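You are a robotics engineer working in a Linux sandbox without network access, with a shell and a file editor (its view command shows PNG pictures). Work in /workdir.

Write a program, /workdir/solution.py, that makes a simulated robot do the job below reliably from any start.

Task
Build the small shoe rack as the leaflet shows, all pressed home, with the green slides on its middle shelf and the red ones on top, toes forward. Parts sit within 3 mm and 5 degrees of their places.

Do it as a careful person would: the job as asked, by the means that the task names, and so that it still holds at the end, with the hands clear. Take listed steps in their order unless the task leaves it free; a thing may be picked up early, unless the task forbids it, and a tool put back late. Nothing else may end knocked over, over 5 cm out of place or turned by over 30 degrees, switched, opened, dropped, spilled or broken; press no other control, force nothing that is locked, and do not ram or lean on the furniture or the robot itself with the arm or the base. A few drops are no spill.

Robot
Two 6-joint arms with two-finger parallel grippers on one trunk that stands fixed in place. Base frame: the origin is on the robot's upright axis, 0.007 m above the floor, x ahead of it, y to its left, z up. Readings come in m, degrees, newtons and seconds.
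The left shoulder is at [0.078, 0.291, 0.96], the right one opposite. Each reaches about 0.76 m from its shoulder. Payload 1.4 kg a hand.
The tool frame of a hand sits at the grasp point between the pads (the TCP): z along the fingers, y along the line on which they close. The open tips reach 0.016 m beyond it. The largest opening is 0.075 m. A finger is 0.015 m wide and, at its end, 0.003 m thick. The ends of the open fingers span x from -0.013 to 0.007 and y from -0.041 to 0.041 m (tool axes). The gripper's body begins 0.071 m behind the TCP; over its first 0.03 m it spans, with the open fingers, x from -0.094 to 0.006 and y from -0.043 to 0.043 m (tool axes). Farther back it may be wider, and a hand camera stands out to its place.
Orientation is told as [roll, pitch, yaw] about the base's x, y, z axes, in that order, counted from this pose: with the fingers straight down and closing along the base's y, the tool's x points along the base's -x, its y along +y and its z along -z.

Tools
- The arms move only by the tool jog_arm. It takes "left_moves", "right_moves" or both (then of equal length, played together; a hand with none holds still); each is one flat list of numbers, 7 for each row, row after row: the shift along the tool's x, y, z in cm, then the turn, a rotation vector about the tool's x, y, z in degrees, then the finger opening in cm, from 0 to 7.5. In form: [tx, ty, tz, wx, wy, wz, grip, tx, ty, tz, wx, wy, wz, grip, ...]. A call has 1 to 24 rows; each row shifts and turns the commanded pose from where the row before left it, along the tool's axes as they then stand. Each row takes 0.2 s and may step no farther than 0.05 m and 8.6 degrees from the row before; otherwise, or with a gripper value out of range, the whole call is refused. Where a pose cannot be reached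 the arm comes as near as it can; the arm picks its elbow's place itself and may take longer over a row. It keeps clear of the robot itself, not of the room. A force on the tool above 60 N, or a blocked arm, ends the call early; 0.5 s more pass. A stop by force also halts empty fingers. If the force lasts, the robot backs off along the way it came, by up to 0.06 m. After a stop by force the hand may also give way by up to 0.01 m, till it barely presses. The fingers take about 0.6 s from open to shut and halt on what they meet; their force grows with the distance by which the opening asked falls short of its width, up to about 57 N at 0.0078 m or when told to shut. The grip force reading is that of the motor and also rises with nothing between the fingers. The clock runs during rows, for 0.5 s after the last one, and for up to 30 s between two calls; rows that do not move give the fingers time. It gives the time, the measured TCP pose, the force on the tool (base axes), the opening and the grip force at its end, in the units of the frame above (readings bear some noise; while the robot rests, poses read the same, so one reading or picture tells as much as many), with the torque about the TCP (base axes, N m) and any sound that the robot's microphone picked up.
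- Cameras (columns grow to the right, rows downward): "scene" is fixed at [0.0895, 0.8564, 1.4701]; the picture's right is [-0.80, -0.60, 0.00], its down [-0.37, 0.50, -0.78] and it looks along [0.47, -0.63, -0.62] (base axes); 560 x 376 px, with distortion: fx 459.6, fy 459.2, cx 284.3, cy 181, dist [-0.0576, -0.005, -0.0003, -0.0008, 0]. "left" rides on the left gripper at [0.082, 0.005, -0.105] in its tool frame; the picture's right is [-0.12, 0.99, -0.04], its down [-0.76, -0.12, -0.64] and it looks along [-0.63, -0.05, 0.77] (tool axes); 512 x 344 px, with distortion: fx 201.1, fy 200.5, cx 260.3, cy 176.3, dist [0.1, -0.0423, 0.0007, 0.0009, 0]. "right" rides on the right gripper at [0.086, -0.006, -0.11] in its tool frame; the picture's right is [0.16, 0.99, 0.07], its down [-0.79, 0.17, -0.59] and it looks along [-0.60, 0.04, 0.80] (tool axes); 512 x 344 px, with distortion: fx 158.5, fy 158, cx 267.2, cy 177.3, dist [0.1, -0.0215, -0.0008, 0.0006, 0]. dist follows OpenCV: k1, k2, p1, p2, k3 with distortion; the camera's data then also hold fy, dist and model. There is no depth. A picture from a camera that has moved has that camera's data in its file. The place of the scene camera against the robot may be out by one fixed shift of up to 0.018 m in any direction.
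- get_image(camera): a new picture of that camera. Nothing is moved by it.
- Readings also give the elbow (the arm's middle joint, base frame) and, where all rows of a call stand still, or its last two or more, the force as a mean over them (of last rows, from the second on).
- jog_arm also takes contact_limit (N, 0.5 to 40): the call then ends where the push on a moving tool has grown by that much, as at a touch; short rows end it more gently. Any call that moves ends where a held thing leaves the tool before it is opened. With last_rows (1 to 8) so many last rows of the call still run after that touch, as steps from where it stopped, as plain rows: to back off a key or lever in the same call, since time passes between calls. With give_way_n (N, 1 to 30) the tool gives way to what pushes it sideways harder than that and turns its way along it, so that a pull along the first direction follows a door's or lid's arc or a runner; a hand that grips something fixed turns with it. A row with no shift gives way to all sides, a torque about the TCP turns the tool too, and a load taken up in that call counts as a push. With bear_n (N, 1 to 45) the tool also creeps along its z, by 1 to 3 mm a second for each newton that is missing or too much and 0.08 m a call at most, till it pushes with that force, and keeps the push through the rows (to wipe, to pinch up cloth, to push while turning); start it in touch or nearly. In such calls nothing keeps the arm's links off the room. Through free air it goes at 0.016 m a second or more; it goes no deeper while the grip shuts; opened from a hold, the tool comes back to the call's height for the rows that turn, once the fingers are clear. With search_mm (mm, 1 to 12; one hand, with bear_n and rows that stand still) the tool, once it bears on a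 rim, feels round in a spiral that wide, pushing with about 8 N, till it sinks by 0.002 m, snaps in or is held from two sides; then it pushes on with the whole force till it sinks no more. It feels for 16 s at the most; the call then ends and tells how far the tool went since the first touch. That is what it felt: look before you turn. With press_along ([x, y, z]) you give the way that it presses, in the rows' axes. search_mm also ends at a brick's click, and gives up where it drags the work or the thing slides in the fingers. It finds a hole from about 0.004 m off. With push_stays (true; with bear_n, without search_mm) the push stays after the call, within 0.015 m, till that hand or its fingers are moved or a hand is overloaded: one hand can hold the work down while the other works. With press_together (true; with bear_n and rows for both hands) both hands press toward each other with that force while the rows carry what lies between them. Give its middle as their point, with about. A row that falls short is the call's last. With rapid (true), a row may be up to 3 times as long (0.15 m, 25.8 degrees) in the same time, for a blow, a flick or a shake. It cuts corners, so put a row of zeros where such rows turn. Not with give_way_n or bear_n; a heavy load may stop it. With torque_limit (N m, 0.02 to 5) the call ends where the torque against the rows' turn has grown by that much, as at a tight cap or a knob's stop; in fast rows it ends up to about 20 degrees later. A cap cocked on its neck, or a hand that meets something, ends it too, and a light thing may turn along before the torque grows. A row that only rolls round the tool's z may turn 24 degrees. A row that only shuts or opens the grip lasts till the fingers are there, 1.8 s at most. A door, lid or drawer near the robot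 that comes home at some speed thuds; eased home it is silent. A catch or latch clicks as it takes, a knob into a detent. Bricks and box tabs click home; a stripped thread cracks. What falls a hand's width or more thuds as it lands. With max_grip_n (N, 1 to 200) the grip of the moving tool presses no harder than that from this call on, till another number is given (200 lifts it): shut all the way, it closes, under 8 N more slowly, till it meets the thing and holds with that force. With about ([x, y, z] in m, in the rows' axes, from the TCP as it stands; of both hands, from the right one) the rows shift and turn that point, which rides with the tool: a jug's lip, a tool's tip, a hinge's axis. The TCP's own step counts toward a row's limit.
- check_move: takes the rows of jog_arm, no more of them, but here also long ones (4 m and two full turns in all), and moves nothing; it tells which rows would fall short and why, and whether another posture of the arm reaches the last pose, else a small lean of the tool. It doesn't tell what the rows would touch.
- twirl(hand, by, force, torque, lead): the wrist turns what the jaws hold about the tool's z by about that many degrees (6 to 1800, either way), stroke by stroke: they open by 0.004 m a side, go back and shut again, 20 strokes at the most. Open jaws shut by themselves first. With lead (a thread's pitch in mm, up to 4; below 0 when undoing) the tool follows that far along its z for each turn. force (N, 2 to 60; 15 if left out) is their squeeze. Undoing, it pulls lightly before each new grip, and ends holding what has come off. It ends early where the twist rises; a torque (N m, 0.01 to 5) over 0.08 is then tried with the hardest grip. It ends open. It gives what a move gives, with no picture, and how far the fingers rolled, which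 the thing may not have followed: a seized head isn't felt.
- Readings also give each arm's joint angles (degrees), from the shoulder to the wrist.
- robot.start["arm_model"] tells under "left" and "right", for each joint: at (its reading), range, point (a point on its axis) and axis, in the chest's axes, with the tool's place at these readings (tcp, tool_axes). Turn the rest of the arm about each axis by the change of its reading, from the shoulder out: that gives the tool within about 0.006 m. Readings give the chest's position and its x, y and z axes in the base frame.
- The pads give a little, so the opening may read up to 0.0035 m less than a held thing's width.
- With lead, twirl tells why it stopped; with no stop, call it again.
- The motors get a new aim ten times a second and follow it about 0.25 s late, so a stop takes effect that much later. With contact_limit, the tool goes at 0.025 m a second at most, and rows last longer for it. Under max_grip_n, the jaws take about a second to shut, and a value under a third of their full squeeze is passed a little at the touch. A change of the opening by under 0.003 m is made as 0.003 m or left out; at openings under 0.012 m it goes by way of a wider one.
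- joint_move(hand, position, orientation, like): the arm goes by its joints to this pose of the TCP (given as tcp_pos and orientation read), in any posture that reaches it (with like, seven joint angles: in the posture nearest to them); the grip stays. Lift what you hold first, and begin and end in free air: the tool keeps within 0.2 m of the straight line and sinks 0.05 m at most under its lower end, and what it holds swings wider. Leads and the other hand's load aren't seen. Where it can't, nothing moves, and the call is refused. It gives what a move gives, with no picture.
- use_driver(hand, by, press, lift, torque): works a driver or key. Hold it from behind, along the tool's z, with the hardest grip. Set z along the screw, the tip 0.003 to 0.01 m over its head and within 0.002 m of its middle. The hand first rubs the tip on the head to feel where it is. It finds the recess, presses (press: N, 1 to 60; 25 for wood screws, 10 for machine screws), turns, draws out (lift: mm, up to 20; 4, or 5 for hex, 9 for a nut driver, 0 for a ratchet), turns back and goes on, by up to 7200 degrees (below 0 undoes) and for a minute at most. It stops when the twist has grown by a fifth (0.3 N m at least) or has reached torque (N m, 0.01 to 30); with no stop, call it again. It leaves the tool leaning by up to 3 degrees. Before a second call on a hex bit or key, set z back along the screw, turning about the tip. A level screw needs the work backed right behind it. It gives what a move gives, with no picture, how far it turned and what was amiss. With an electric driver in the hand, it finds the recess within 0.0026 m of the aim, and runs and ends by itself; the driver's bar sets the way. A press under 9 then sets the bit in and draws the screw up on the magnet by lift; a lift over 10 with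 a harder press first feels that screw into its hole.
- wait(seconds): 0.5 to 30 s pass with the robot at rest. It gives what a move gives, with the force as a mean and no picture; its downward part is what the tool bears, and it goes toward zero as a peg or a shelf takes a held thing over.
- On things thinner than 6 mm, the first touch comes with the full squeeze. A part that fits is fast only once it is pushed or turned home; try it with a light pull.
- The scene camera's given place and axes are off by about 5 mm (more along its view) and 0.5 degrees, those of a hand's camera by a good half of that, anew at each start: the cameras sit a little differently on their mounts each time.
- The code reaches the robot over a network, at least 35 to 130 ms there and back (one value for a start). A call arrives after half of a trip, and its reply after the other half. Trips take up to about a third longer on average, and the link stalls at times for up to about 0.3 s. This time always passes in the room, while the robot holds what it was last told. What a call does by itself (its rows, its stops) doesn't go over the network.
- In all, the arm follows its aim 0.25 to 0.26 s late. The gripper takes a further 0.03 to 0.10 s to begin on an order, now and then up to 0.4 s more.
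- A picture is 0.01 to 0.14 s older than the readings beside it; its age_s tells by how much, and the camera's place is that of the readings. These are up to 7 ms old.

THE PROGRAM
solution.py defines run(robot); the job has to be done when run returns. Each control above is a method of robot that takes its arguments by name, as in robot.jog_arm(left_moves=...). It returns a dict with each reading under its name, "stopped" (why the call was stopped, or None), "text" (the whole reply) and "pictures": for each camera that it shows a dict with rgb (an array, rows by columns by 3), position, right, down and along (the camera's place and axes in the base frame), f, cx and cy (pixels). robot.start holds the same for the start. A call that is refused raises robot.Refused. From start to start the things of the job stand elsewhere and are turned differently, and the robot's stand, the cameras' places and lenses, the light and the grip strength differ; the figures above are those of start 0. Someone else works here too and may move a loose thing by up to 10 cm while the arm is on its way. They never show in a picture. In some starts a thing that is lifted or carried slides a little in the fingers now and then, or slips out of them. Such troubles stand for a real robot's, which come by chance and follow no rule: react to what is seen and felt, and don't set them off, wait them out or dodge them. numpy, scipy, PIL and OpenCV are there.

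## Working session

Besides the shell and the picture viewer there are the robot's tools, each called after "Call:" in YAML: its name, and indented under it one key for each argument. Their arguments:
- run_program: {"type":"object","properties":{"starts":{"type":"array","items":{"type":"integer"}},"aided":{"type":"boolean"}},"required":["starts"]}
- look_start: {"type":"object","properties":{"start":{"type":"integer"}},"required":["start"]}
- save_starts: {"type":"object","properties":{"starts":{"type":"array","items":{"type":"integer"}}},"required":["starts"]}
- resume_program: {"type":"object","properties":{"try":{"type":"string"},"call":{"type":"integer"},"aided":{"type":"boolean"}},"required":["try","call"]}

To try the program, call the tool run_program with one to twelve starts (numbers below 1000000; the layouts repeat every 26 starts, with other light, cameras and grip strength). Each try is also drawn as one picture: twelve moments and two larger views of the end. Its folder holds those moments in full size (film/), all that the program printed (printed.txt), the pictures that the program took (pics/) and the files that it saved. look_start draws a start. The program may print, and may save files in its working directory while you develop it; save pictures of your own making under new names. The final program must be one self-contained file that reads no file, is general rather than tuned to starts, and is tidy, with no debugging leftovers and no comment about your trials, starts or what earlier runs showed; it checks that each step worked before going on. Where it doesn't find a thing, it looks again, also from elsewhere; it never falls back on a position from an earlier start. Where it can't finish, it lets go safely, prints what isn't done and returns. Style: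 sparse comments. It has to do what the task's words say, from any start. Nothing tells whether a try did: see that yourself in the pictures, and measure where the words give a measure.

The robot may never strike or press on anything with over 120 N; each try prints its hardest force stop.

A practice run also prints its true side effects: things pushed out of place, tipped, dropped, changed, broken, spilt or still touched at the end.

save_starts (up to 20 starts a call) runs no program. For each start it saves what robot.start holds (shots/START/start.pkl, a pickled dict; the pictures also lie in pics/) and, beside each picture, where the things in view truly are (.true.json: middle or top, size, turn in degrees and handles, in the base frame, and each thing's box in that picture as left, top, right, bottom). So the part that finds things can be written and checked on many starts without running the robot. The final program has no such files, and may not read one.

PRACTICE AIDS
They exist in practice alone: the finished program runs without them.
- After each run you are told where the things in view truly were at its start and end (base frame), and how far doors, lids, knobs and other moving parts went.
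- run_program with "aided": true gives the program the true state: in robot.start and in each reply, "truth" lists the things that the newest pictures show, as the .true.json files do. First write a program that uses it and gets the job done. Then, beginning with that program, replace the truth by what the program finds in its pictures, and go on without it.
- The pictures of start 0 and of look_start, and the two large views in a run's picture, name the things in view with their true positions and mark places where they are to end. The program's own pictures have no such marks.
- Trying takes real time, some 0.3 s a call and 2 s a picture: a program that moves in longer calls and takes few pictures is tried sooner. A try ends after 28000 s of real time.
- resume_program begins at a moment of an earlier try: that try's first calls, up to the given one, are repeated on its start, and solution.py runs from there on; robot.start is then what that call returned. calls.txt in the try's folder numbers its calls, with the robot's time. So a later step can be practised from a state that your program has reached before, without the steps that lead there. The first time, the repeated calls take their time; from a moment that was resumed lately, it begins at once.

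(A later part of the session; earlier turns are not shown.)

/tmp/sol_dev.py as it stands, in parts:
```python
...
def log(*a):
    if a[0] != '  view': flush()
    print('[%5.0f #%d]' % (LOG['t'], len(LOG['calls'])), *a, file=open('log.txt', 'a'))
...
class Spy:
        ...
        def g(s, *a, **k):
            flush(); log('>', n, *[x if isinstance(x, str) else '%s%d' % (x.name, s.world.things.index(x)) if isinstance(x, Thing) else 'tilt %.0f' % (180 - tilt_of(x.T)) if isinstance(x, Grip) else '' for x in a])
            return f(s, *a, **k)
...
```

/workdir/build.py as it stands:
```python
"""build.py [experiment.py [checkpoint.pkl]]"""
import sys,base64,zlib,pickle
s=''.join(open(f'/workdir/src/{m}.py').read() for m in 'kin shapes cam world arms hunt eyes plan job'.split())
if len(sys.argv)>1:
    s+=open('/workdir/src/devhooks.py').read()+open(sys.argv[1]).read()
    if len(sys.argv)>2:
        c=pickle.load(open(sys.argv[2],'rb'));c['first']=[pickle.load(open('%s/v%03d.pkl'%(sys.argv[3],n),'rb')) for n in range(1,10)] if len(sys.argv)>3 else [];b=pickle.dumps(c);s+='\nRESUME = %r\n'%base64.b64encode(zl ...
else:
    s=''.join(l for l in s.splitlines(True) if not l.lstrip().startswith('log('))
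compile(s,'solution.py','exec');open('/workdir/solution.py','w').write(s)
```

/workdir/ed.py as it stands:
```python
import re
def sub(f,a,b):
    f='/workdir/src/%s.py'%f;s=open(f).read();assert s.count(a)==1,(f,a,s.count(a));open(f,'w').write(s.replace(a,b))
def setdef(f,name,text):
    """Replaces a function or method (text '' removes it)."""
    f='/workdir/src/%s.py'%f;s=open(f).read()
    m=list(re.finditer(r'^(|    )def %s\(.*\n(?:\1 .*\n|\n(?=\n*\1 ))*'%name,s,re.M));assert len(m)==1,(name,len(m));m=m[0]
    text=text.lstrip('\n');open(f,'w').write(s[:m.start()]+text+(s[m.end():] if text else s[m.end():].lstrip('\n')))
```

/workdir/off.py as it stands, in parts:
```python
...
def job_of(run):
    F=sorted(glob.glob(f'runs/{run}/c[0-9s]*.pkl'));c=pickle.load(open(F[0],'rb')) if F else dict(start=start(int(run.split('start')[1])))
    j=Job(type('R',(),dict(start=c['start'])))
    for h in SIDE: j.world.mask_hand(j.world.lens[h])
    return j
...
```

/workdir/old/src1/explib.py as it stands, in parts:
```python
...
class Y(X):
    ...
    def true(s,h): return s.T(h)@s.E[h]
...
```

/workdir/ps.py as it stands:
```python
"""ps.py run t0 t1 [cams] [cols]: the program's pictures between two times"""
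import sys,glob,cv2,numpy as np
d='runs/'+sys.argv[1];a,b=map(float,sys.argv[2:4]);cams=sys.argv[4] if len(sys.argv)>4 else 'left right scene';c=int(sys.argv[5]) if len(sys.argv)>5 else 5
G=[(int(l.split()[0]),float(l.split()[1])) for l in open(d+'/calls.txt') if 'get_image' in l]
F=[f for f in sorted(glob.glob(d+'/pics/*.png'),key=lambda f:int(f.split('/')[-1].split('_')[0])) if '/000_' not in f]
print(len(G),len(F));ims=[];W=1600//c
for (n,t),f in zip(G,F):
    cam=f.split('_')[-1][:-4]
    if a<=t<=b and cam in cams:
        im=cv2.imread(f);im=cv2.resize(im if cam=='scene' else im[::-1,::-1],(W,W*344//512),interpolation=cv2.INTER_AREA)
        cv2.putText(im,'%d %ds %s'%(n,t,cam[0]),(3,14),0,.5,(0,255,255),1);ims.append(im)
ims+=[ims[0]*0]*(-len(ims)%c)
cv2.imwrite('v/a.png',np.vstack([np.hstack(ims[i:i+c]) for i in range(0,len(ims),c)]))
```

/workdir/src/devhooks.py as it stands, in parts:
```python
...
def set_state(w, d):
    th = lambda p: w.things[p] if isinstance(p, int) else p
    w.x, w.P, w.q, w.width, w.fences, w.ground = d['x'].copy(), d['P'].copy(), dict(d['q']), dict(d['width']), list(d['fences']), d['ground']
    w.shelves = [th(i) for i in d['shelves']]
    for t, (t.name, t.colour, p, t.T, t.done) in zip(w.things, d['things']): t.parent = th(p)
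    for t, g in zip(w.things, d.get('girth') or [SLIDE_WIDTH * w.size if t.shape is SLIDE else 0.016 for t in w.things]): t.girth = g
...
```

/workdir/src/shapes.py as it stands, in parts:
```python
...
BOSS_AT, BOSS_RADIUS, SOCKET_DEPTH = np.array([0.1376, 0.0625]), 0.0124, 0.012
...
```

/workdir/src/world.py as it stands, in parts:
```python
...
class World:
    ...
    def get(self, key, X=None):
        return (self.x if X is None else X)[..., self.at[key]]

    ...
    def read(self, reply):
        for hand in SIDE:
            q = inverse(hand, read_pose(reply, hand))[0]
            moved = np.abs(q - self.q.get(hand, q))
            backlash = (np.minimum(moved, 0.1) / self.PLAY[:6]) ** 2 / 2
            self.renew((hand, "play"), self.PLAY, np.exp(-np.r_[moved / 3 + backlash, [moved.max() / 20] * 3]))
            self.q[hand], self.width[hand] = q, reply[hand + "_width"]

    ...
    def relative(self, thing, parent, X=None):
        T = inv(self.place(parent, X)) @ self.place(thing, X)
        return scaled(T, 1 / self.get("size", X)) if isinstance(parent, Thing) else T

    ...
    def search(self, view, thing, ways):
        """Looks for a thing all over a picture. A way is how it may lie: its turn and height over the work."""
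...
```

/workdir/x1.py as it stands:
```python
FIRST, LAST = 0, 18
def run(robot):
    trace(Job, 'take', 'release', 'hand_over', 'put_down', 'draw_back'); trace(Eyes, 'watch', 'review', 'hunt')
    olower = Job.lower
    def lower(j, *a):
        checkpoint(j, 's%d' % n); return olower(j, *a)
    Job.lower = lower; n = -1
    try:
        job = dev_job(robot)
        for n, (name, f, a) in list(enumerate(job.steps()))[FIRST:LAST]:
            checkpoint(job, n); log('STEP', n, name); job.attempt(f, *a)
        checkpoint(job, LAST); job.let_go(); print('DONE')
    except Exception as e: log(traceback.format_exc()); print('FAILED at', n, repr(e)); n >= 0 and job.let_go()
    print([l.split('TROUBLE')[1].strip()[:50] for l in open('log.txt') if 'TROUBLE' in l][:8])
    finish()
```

```bash
cd /workdir && cat src/arms.py; python - <<'EOF'
import json,glob
for f in sorted(glob.glob('/workdir/shots/*/pics/*scene.true.json'))[:4]:
    d=json.load(open(f));d=d if isinstance(d,list) else d.get('things',d)
    print(f,{t['name']:t.get('size') for t in d if 'shelf' in t['name'] or t['name']=='short tube'})
print([t for t in d if 'cream' in t['name']])
EOF
```

```text
# ---------------------------------------------------------------- moving the arms

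OPEN = 0.075
ASLANT = -tool_axes(*combinations(range(0, 360, 15), (30, 60, 75)))[..., 2]
PARKED = {"left": pose(tool_axes(40, 28), (0.22, 0.43, 1.05)), "right": pose(tool_axes(0, 28), (0.26, -0.31, 1.05))}
RAISED = {hand: pose(tool_axes(5 * side, 72), (0.3, 0.32 * side, 1.28)) for hand, side in SIDE.items()}


class Trouble(Exception):
    """A step didn't go as it should."""


class Arms:
    """Moves the soft, sticky arms so that the hands truly get where they should."""

    STICKING = np.array([0.1, 0.3, 0.15, 0.6, 0.45, 0.4])
    SCATTER = np.array([0.1, 0.15, 0.25, 0.25, 0.2, 0.2])

    def __init__(self, robot, world):
        self.robot, self.world = robot, world
        self.aim = dict(world.q)
        self.opening = {hand: min(world.width[hand], OPEN) for hand in SIDE}
        self.droop = {hand: np.zeros(6) for hand in SIDE}
        self.force = {hand: np.zeros(3) for hand in SIDE}
        self.snaps, self.stopped, self.reply, self.adrift = 0, None, robot.start, set(SIDE)

    def note(self, reply):
        self.reply = reply
        self.world.read(reply)
        self.force = {hand: np.array(reply[hand + "_contact_force"]) for hand in SIDE}
        self.snaps += sum(line.count("snap") for line in reply["text"].split("\n") if "heard" in line)
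        self.stopped = reply["stopped"] or ("out of reach" if "out of reach" in reply["text"] else None)

    def anchor(self, hand):
        """Makes the commanded pose, from which the rows count and which a stop changes, that of the aim."""
        T = forward(hand, self.aim[hand])[0]
        turn = Rotation.from_matrix(T[:3, :3] @ DOWN_TOOL).as_euler("xyz", degrees=True)
        with contextlib.suppress(self.robot.Refused):
            self.note(self.robot.joint_move(hand=hand, position=T[:3, 3].tolist(), orientation=turn.tolist(),
                                            like=list(self.reply[hand + "_joint angles"])))
            if not self.stopped:
                self.adrift.remove(hand)

    def send(self, paths, pressing=False, **options):
        """Runs the hands' aims through lists of joint angles, a row for each, and lets the arms come to rest."""
        for hand in self.adrift & set(paths):
            self.anchor(hand)
        longest = max(len(path) for path in paths.values()) + 2
        for first in range(0, longest, 24):
            moves, aims = {}, {}
            for hand, path in paths.items():
                q = np.asarray(path)[np.minimum(np.arange(first, min(first + 24, longest)), len(path) - 1)]
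                T = forward(hand, np.vstack([self.aim[hand], q]))[0]
                steps = untwist(inv(T[:-1]) @ T[1:])
                rows = np.c_[100 * steps[:, :3], np.degrees(steps[:, 3:]), np.full(len(q), 100 * self.opening[hand])]
                moves[hand + "_moves"], aims[hand] = rows.ravel().tolist(), q[-1]
            try:
                reply = self.robot.jog_arm(**moves, **options)
            except self.robot.Refused as refusal:
                raise Trouble(f"a move was refused: {refusal}")
            self.aim.update(aims)
            self.note(reply)
            if self.stopped:
                self.adrift = set(SIDE)
                self.aim.update({hand: self.world.q[hand] for hand in paths})
                if pressing:
                    return
                raise Trouble(f"a move ended early: {self.stopped}")

    def paced(self, hand, path, stride):
        """Rows along a path of joint angles, at most stride apart, easing in and out."""
        path = np.vstack([self.aim[hand], path])
        path = np.vstack([np.linspace(a, b, 2 + int(np.abs(b - a).max()))[1:] for a, b in zip(path, path[1:])])
        path = np.vstack([self.aim[hand], path])
        T = forward(hand, path)[0]
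        far, turn = gap(T[:-1], T[1:])
        run = np.r_[0, np.cumsum(np.maximum(far / stride, turn / min(8.2, 250 * stride)) + 1e-9)]
        n = int(np.ceil(run[-1] + (1 if run[-1] > 2 else 0)))
        pace = np.r_[0.5, np.ones(n - 2), 0.5] if n > 3 else np.ones(n)
        at = np.cumsum(pace) / pace.sum() * run[-1]
        return np.stack([np.interp(at, run, joint) for joint in path.T], 1)

    def lead(self, hand, change):
        """How far the aims must lie beyond the joints to move them by this change."""
        return self.droop[hand] + self.STICKING * np.clip(change / 0.1, -1, 1)

    def learn(self, hand, change):
        miss = self.aim[hand] - self.world.q[hand] - self.lead(hand, change)
        self.droop[hand] += np.clip(miss, -0.8, 0.8) * 0.5 * (np.abs(change) > 0.3)

    def relax(self, hand):
        """Takes the pull off the joints, so that they stay put."""
        self.send({hand: self.paced(hand, [self.world.q[hand] + self.droop[hand]], 0.02)})

    def grip(self, hand, opening, force=200):
        self.opening[hand] = opening
        self.send({hand: [self.aim[hand]]}, max_grip_n=force)

    def joints(self, hand, goal):
        q, room = self.world.joints_for(hand, goal)
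        if np.min(room) < 0:
            raise Trouble("a pose is out of reach")
        return q

    def glide(self, hand, goal, stride=0.015):
        """A straight move."""
        here, q = self.world.hand(hand), self.world.q[hand]
        path = self.joints(hand, blend(here, goal, np.linspace(0, 1, 2 + int(gap(here, goal)[0] / 0.01))[1:]))
        leads = self.lead(hand, np.diff(np.vstack([q, path]), axis=0))
        self.send({hand: self.paced(hand, np.vstack([q + leads[0], path + leads]), stride)})

    def approach(self, hand, goal, back, again=False):
        """Draws back and comes to the goal with each joint running one way, so that the last miss can be taken off."""
        q, off = self.joints(hand, np.array([goal, shift(*back) @ goal]))
        if again:
            aim, way, reached = self.approached
            aim = aim + (q - reached) - 0.4 * np.clip(q - reached, -self.SCATTER, self.SCATTER)
        else:
            way = np.where(q > off, 1, -1)
            aim = q + self.lead(hand, way)
        swing = np.maximum(2 * self.STICKING + 2 * self.SCATTER - np.abs(q - off), 0)
        self.send({hand: self.paced(hand, [self.world.q[hand] + off - q, aim + off - q - way * swing, aim + off - q, aim], 0.004)})
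        self.approached = aim, way, self.world.q[hand]
        self.learn(hand, way)

    def sink(self, hand, depth):
        """Goes on straight down after an approach."""
        here = self.world.hand(hand)
        change = self.joints(hand, shift(z=-depth) @ here) - self.world.q[hand]
        self.send({hand: self.paced(hand, [self.aim[hand] + change], 0.003)})

    def press(self, points, most):
        """Hands bear straight down on their points, harder and harder, till something snaps or an aim leads a joint by most."""
        rest = {hand: self.world.q[hand] for hand in points}
        trim = {hand: np.zeros(6) for hand in points}
        for force in (8, 16, 23, 29, 34, 39, 44):
            paths, spent = {}, []
            for hand, q in rest.items():
                lead = trim[hand] + force * 0.7 ** (len(points) - 1) * yielding(hand, q, points[hand])
                share = min(most / np.abs(lead).max(), 1)
                paths[hand] = self.paced(hand, [np.clip(q + share * lead, JOINT_LOW, JOINT_HIGH)], 0.012)
                spent.append(share < 1)
            if self.snaps:
                break
            self.send(paths, pressing=True)
            sunk = max((forward(hand, q)[0] - forward(hand, self.world.q[hand])[0])[2, 3] for hand, q in rest.items())
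            if all(spent) or self.stopped or sunk > 0.014 + 0.0006 * force:
                break
            for hand, q in rest.items():
                trim[hand][3:] += 0.7 * (q - self.world.q[hand])[3:]
        for pressing in (True, False):
            if pressing or self.stopped:
                self.send({hand: self.paced(hand, [q], 0.025) for hand, q in rest.items()}, pressing)

    def room(self, hand, q, obstacles, width=None):
        """Clearance of the arm and what it holds, at each of a stack of joint angles."""
        world, held = self.world, self.world.held(hand)
        centres, radii = world.balls(hand, q, width)
        load = apply(world.hand(hand, q=q), apply(world.relative(held, hand), held.shape.points * world.size) if held else FINGER_GAP)
        centres, radii = np.concatenate([load, centres], -2), np.r_[np.zeros(load.shape[-2]), radii]
        own = self_distance(centres[..., HAND_BALLS, :], radii[HAND_BALLS], centres[..., UPPER_ARM_BALLS, :])
        return np.min([2 * own, clearance(centres, radii, *obstacles[0]), ball_distance(centres, radii, *obstacles[1]) - 0.015], 0)

    def standoff(self, hand, T, least, ways=None):
        """The nearest pose, at least so far off T along one of the ways, that has free air round it."""
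        world, steps = self.world, np.arange(17)
        poses = pose(T[:3, :3], T[:3, 3] + np.atleast_2d(way_off(T) if ways is None else ways)[:, None] * steps[:, None] / 100)
        q, room = world.joints_for(hand, poses)
        width = max(self.opening[hand], world.width[hand])
        clear, passage = (self.room(hand, q, world.obstacles(hand, [world.held(hand)], solid), width) for solid in (True, False))
        cut_off = np.minimum.accumulate(passage, 1) < min(passage[0, 0], 0) - (0.008 if len(poses) == 1 else 0.001)
        body = world.body_room(hand, q, [world.held(hand)])
        ramming = np.minimum.accumulate(body, 1) < min(body[0, 0] - 0.004, 0.008)
        beyond_reach = (np.minimum.accumulate(room, 1) < 1) & (steps > 0)
        merit = np.minimum(clear, 0.02) + np.minimum(steps - 100 * least, 0) - steps / 1e6
        return poses.reshape(-1, 4, 4)[np.argmax(merit - 0.5 * cut_off - 1.25 * ramming - 99 * beyond_reach)]

    def way_out(self, hand):
        """A pose in free air that the empty hand gets to, turning as it goes, with the least touching."""
        world = self.world
        moves = world.rng.normal([0, 0, -0.025, 0, 0, 0], spread([35, 12, 25], [6, 15, 6]), (2000, 1, 6))
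        poses = world.hand(hand) @ twist(moves * np.linspace(0.1, 1, 10)[:, None])
        q, room = world.joints_for(hand, poses)
        keep = np.argsort(-np.minimum(room, 1).min(1))[:400]
        obstacles = world.obstacles(hand, solid=False)
        touch = clearance(*world.balls(hand, q[keep]), *obstacles[0]).min(1, initial=0.003)
        return poses[keep[np.argmax(4 * touch + np.minimum(self.room(hand, q[keep, -1], obstacles), 0.02))], -1]

    def back_off(self, hand, least, way=None):
        world, held = self.world, self.world.held(hand)
        self.glide(hand, self.standoff(hand, world.hand(hand), least, ASLANT if held and world.roofed(held) else way))
        for _ in range(2):
            if not held and clearance(apply(world.hand(hand), FINGER_GAP), 0, *world.boxes(solid=False), 0) < 0.003:
                log("way out")
                self.glide(hand, self.way_out(hand), 0.008)

    def vias(self, hand, start, goal, scatter):
        """Postures strewn round the straight way, mostly above it."""
        rng, n = self.world.rng, int(400 * scatter)
        poses = forward(hand, start + rng.choice([0, 0, 0.3, 0.5, 0.7, 1, 1], (n, 1)) * (goal - start))[0]
        size = rng.uniform(0.1, scatter, (n, 1))
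        poses[:, :3, 3] += size * rng.normal([-0.04, 0, 0.07], 0.06, (n, 3))
        outward = rz(bearing(hand, poses[:, :3, 3]))[..., 1] * rng.normal(-0.1, 0.2, (n, 1))
        poses[:, :3, :3] = rot(size * (outward + rng.normal(0, 0.3, (n, 1)) * UP)) @ poses[:, :3, :3]
        q, room = inverse(hand, poses)
        return q[room > 5]

    def route(self, hand, goal):
        """Corners of a path in joint angles that keeps clear of everything."""
        world, start = self.world, self.world.q[hand]
        obstacles = world.obstacles(hand, [world.held(hand)])
        width = max(world.width[hand], self.opening[hand])
        A, B = forward(hand, np.array([start, goal]))[0]
        ends = self.room(hand, np.array([start, goal]), obstacles, width) - 0.003

        def shortfall(q):
            T = forward(hand, q)[0]
            needed = np.minimum(np.minimum(ends[0] + 0.25 * gap(T, A)[0], ends[1] + 0.25 * gap(T, B)[0]), 0.022)
            return needed - self.room(hand, q, obstacles, width)

        @functools.cache
        def blocked(a, b):
            return shortfall(np.linspace(a, b, 3 + int(np.abs(np.subtract(a, b)).max() / 2.5))).max()

        for scatter, allowed in ((1.6, 0), (4, 0), (4, 0.006), (1.6, 0.012), (4, 0.012)):
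            vias = self.vias(hand, start, goal, scatter)
            nodes = np.vstack([start, goal, vias[shortfall(vias) < allowed][:int(60 * scatter)]])
            far = effort(nodes[:, None] - nodes) + 10 * (1 - np.eye(len(nodes)))
            nodes = [tuple(node) for node in nodes]
            for i, j in zip(*np.unravel_index(np.argsort(far[0][:, None] + far + far[1], None), far.shape)):
                if all(blocked(nodes[a], nodes[b]) <= allowed for a, b in ((0, i), (j, 1), (i, j))):
                    return [nodes[k] for k in dict.fromkeys([0, i, j, 1])]
        raise Trouble("no clear way for the arm")

    def travel(self, hand, goal, check=None):
        """Goes by a clear way. With a check, it does so in legs and ends, telling False, where the check fails."""
        corners = np.array(self.route(hand, self.joints(hand, goal)))
        change = corners[-1] - corners[-2]
        corners[-1] += self.lead(hand, change)
        rows = self.paced(hand, corners[1:], 0.01)
        for leg in np.array_split(rows, 1 + len(rows) // 24 if check else 1):
            self.send({hand: self.paced(hand, leg, 0.035 if check else 0.045)})
            if check and not check():
                return False
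        self.learn(hand, change)
        return True

    def park(self, hand):
        carried = self.world.held(OTHER[hand])
        goal = (RAISED if carried and carried.shape is SHELF else PARKED)[hand]
        if gap(self.world.hand(hand), goal)[0] > 0.03:
            self.opening[hand] = OPEN
            self.travel(hand, goal)
/workdir/shots/0/pics/000_scene.true.json {'small blue shelf': [0.288, 0.144, 0.029], 'small cream shelf': [0.288, 0.144, 0.029], 'small pink shelf': [0.288, 0.144, 0.029], 'short tube': [0.015, 0.015, 0.122]}
/workdir/shots/1/pics/000_scene.true.json {'small blue shelf': [0.289, 0.145, 0.029], 'small cream shelf': [0.289, 0.145, 0.029], 'small pink shelf': [0.289, 0.145, 0.029], 'short tube': [0.015, 0.015, 0.123]}
/workdir/shots/10/pics/000_scene.true.json {'small blue shelf': [0.299, 0.15, 0.03], 'small cream shelf': [0.299, 0.15, 0.03], 'small pink shelf': [0.299, 0.15, 0.03], 'short tube': [0.016, 0.016, 0.127]}
/workdir/shots/11/pics/000_scene.true.json {'small blue shelf': [0.297, 0.148, 0.03], 'small cream shelf': [0.297, 0.148, 0.03], 'small pink shelf': [0.297, 0.148, 0.03], 'short tube': [0.016, 0.016, 0.126]}
[{'name': 'small cream shelf', 'centre': [0.429, 0.285, 0.766], 'size': [0.297, 0.148, 0.03], 'yaw': 175.0, 'tilt': 0, 'foot_top_z': [0.751, 0.781], 'box': [203, 213, 293, 277]}]
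```

```bash
cd /workdir && for d in runs/066_*; do echo $d joint_moves at: $(grep joint_move $d/calls.txt | awk '{print $2}'); done; cat > t54.py <<'EOF'
import pickle,glob,re,sys,numpy as np
for run in sorted(glob.glob('runs/%s*'%sys.argv[1])):
    L=open(run+'/log.txt').read().split('\n');out=[]
    for i,l in enumerate(L):
        if '] push left' in l or re.search(r'STEP (5|14) ',l):
            n=next((int(g[1]) for m in L[i:] for g in [re.search(r'view (\d+) scene',m)] if g),None)
            if n is None: continue
            T=pickle.load(open(run+'/v%03d.pkl'%n,'rb'))['truth'];z={t['name'].split()[1]:t for t in T if 'shelf' in t['name']}
            if 'blue' in z and 'cream' in z:
                s=z['blue']['size'][0]/.3;a,b=('cream','pink') if 'pink' in z and z['pink']['centre'][2]>z['cream']['centre'][2]+.1 else ('blue','cream')
                if z[b]['centre'][2]-z[a]['centre'][2]>.1: out.append('%s %s %.1f'%('before' if 'push' in l else 'after',b,1000*(z[b]['centre'][2]-z[a]['centre'][2])/s))
    print(run,out)
EOF
python t54.py 064; awk '/STEP 4 /,/STEP 5 /' runs/064_start34/log.txt | grep -E "seen|push|ROBOT|landed" | cut -c1-190 | tail -12; cat t39.py
```

```text
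runs/066_start260 joint_moves at: 7.7 10.5
runs/066_start261 joint_moves at: 6.0 8.8
runs/066_start262 joint_moves at: 8.9 12.2
runs/066_start263 joint_moves at: 9.6 12.4
runs/066_start264 joint_moves at: 9.7 12.4
runs/066_start265 joint_moves at: 8.8 11.6
runs/066_start266 joint_moves at: 9.2 12.3 366.1 371.2
runs/066_start267 joint_moves at: 10.7 13.7
runs/066_start268 joint_moves at: 7.6 10.3
runs/066_start269 joint_moves at: 7.8 10.8 472.1 474.2
runs/064_start34 ['before cream 131.1', 'after cream 130.1', 'before pink 132.2', 'after pink 131.1']
runs/064_start36 []
runs/064_start37 ['before cream 131.3', 'after cream 130.3', 'before pink 130.3', 'after pink 129.3']
runs/064_start38 ['before cream 131.2', 'after cream 130.2', 'before pink 131.2', 'after pink 130.2']
runs/064_start39 ['before cream 131.2', 'after cream 130.3', 'before pink 131.2', 'after pink 130.3']
runs/064_start40 ['before cream 130.8', 'after cream 129.9', 'before pink 130.8', 'after pink 129.9']
runs/064_start41 ['before cream 130.7', 'after cream 129.6', 'before pink 131.8', 'after pink 129.6']
runs/064_start42 ['before cream 131.9', 'after cream 130.9']
[  301 #238] seen [-3.   0.3  2. ] [-2.7  0.2  3.9] [-3.   0.2  3.4] [-2.7  0.   5.3] [-0.3  0.2  0. ] aim [0. 0.]
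[  305 #241] seen [-0.4  0.7  3.7] [0.5 0.4 3.3] [-0.5  0.3  3.8] [ 0.4 -0.1  3.3] [-0.1 -0.9  0.3] aim [0. 0.]
[  307 #244] seen [-0.5  0.8 -3.8] [ 0.7  0.4 -4.6] [-0.7  0.3 -4.2] [ 0.5 -0.2 -5. ] [ 0.6  1.  -0.7] aim [0. 0.]
[  309 #247] seen [ -0.4   0.6 -10.2] [  0.5   0.2 -11.1] [ -0.6   0.2 -10.5] [  0.4  -0.2 -11.4] [-0.1  0.3 -0.8] aim [0. 0.]
[  321 #252] push left 27.093220209298096 [0.003 0.    0.016]
[  330 #258] push miss [0.5 0.1 1.3] [-0.1  -0.18 -0.1 ]
[  331 #259] push right 15.091092668471788 [0.003 0.    0.016]
[  342 #267] push miss [-0.6  0.7  0.5] [ 0.16 -0.57  0.14]
[  347 #270] ROBOT None ['heard: snap']
"""t39.py RUN: slide errors and how far the rack moved (aided runs)"""
import sys,pickle,glob,numpy as np
for r in sorted(glob.glob('runs/%s_*'%sys.argv[1])):
    F=sorted(glob.glob(r+'/v*.pkl'));D=[pickle.load(open(f,'rb')) for f in F];out=[];last=None
    for d in D:
        for u in d['truth']:
            if 'blue shelf' in u['name']:
                c=np.array(u['centre'])
                if last is not None and np.abs(c-last).max()>0.008: out.append('%ds:%.0fmm'%(d['t'],1000*np.linalg.norm(c-last)))
                last=c
    T={(u['name'],tuple(np.round(u['centre'],1))):u for d in D[-6:] for u in d['truth']}.values()
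    sh=[u for u in T if 'pink' in u['name']];E=[]
    if sh:
        sh=sh[0];s=sh['size'][0]/.3;a=np.radians(sh['yaw']);R=np.array([[np.cos(a),np.sin(a)],[-np.sin(a),np.cos(a)]])
        for u in T:
            if 'slide' in u['name']:
                p=R@np.subtract(u['centre'],sh['centre'])[:2];E.append('%.1f'%(1000*np.hypot(abs(p[0])-.056*s,p[1])))
    print(r[5:],E,out)
```

View /workdir/start0/pics/000_scene.png

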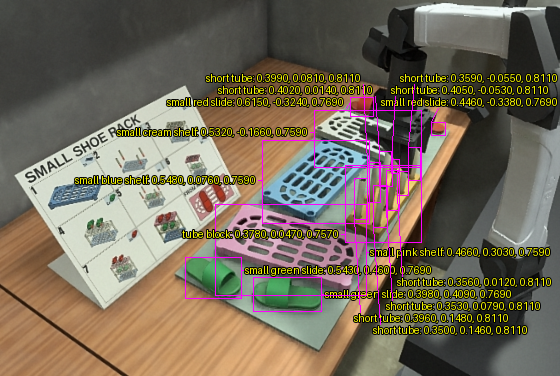

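```bash
cd /workdir && cat > t55.py <<'EOF'
exec(open('off.py').read())
for run in sys.argv[1:]:
    j=job_of(run);w=j.world;out=[]
    for n in (5,6,7,13,14,15,17):
        f=f'runs/{run}/c{n}.pkl'
        if os.path.exists(f):
            set_state(w,pickle.load(open(f,'rb'))['state']);b,c,p=w.shelves
            out.append('%d: %.1f %s s%.3f'%(n,1000*w.relative(c,b)[2,3],'%.1f'%(1000*w.relative(p,c)[2,3]) if p.done else '',w.size))
    print(run,out)
EOF
python t55.py 064_start34 064_start37 064_start38 064_start39; grep -n "STOREY\|SOCKET_DEPTH" src/*.py | cut -c1-150; python t39.py 064; python ps.py 066_start266 345 385 "left right scene" 5; cp v/a.png v/b.png; python ps.py 066_start269 455 490 "left right scene" 5
```

```text
064_start34 ['5: 133.0  s0.957', '6: 131.4  s0.957', '7: 131.1  s0.957', '13: 130.7  s0.957', '14: 130.7 133.0 s0.957', '15: 130.7 131.1 s0.957', '17: 130.6 130.7 s0.957']
064_start37 ['5: 133.0  s0.985', '6: 131.9  s0.985', '7: 131.4  s0.986', '13: 130.6  s0.988', '14: 130.6 133.0 s0.989', '15: 130.5 131.9 s0.989', '17: 130.5 131.5 s0.989']
064_start38 ['5: 133.0  s1.037', '6: 131.3  s1.038', '7: 131.1  s1.038', '13: 130.8  s1.038', '14: 130.8 133.0 s1.038', '15: 130.8 131.3 s1.038', '17: 130.8 131.0 s1.038']
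064_start39 ['5: 133.0  s1.015', '6: 130.9  s1.015', '7: 130.7  s1.015', '13: 130.6  s1.014', '14: 130.5 133.0 s1.014', '15: 130.5 131.4 s1.014', '17: 130.5 130.9 s1.014']
src/eyes.py:149:            heights |= {SHELF_HEIGHT + n * STOREY * shelf.done for n, shelf in enumerate(world.shelves)}
src/job.py:215:            self.lower(hand, parent, T, foot, SOCKET_DEPTH, 0.001)
src/job.py:262:                    self.lower(hand, parent, T, spots, SOCKET_DEPTH, 0.0008)
src/job.py:279:        self.fit(tubes, shelf, self.world.facing(shelf) @ shift(*corner - SOCKET_DEPTH * UP), 0 * UP[None], TUBE_LENGTH * UP[None])
src/job.py:282:        self.fit([shelf], below, self.world.facing(below) @ shift(z=STOREY), CORNERS - SHELF_HEIGHT * UP, HUBS)
src/plan.py:129:                in_the_way = thing in self.world.fallen() or self.world.place(thing)[2, 3] > self.world.floor + STOREY
src/shapes.py:6:BOSS_AT, BOSS_RADIUS, SOCKET_DEPTH = np.array([0.1376, 0.0625]), 0.0124, 0.012
src/shapes.py:11:STOREY = TUBE_LENGTH + SHELF_HEIGHT - 2 * SOCKET_DEPTH
src/world.py:251:                under = STOREY * (solid and thing.shape is SHELF and isinstance(thing.parent, Thing))
064_start34 ['0.3', '0.9', '2.3', '1.5'] []
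064_start36 ['117.8', '628.6', '175.8', '676.2'] []
064_start37 ['0.6', '1.1', '1.7', '1.6'] []
064_start38 ['0.3', '3.0', '1.0', '1.2'] []
064_start39 ['0.4', '0.4', '1.3', '0.8'] []
064_start40 ['0.9', '1.1', '2.1', '1.4'] []
064_start41 ['2.0', '1.6', '1.6', '1.6'] []
064_start42 ['305.7', '198.3', '659.5', '123.1'] []
426 426
389 389
```

View /workdir/v/b.png

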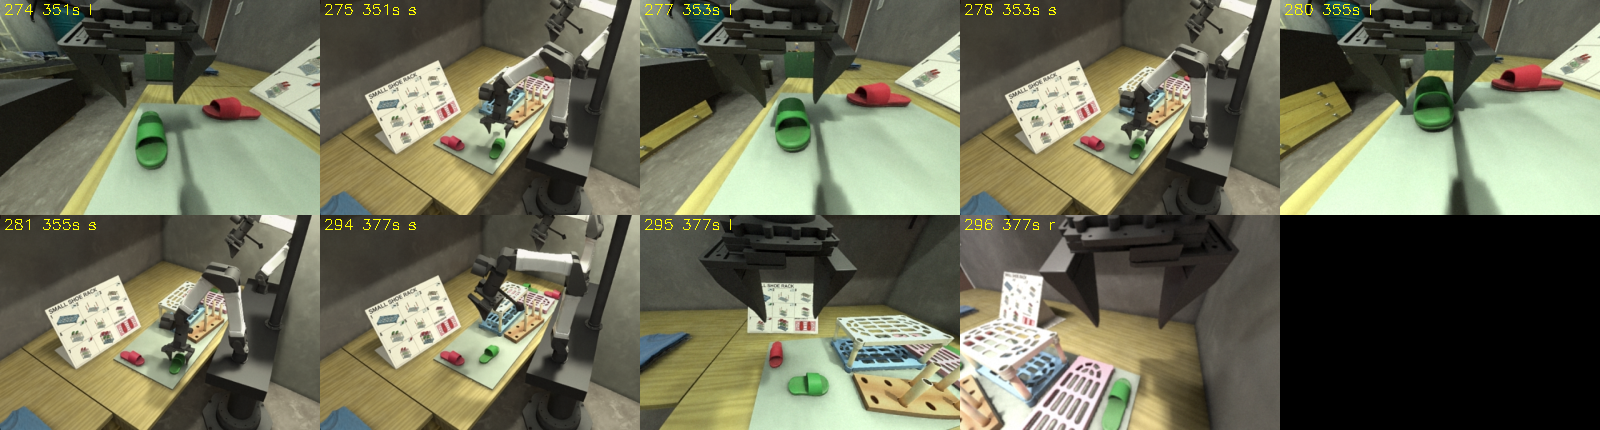

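View /workdir/v/a.png

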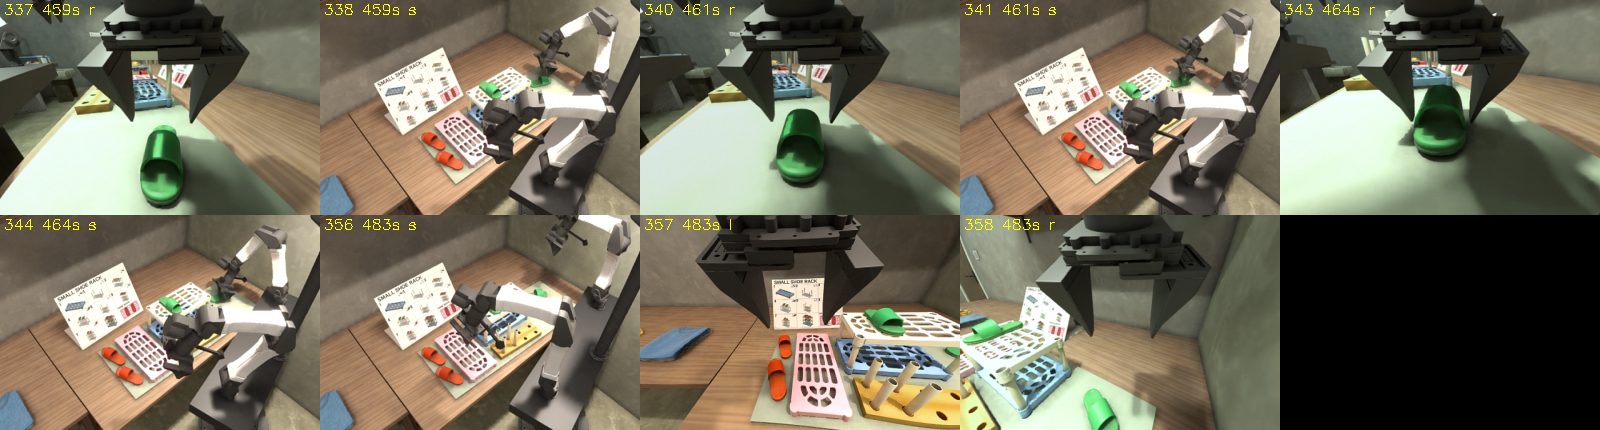

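```bash
cd /workdir && python - <<'EOF'
exec(open('ed.py').read())
sub('shapes','BOSS_AT, BOSS_RADIUS, SOCKET_DEPTH = np.array([0.1376, 0.0625]), 0.0124, 0.012\n','BOSS_AT, BOSS_RADIUS, SOCKET_DEPTH, UNDER_SOCKET_DEPTH = np.array([0.1376, 0.0625]), 0.0124, 0.012, 0.015\n')
sub('shapes','SHELF_HEIGHT - 2 * SOCKET_DEPTH','SHELF_HEIGHT - SOCKET_DEPTH - UNDER_SOCKET_DEPTH')
sub('job','spots, SOCKET_DEPTH, 0.0008)','spots, UNDER_SOCKET_DEPTH, 0.0008)')
EOF
cat > t56.py <<'EOF'
"""t56.py RUN: true slide errors along (toward toe) and across"""
import sys,pickle,glob,numpy as np
E=[]
for r in sorted(glob.glob('runs/%s_*'%sys.argv[1])):
    if 'DONE' not in open(r+'/printed.txt').read(): continue
    D=[pickle.load(open(f,'rb')) for f in sorted(glob.glob(r+'/v*.pkl'))[-6:]]
    T={(u['name'],tuple(np.round(u['centre'],2))):u for d in D for u in d['truth']}.values()
    sh=[u for u in T if 'pink' in u['name']][0];s=sh['size'][0]/.3;a=np.radians(sh['yaw']%180);R=np.array([[np.cos(a),np.sin(a)],[-np.sin(a),np.cos(a)]])
    for u in T:
        if 'slide' in u['name']:
            p=R@np.subtract(u['centre'],sh['centre'])[:2];E.append([p[0]-np.sign(p[0])*.056*s,abs(p[0])-.056*s,p[1]])
E=1000*np.array(E);print(len(E),'left/outward/toe mean',E.mean(0).round(2),'sd',E.std(0).round(2),'max',np.sort(np.hypot(E[:,0],E[:,2]))[-4:].round(1))
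EOF
python t56.py 064; python build.py x1.py
```

```text
24 left/outward/toe mean [ 0.43 -0.22  0.32] sd [0.85 0.93 1.03] max [2.  2.1 2.3 3. ]
```

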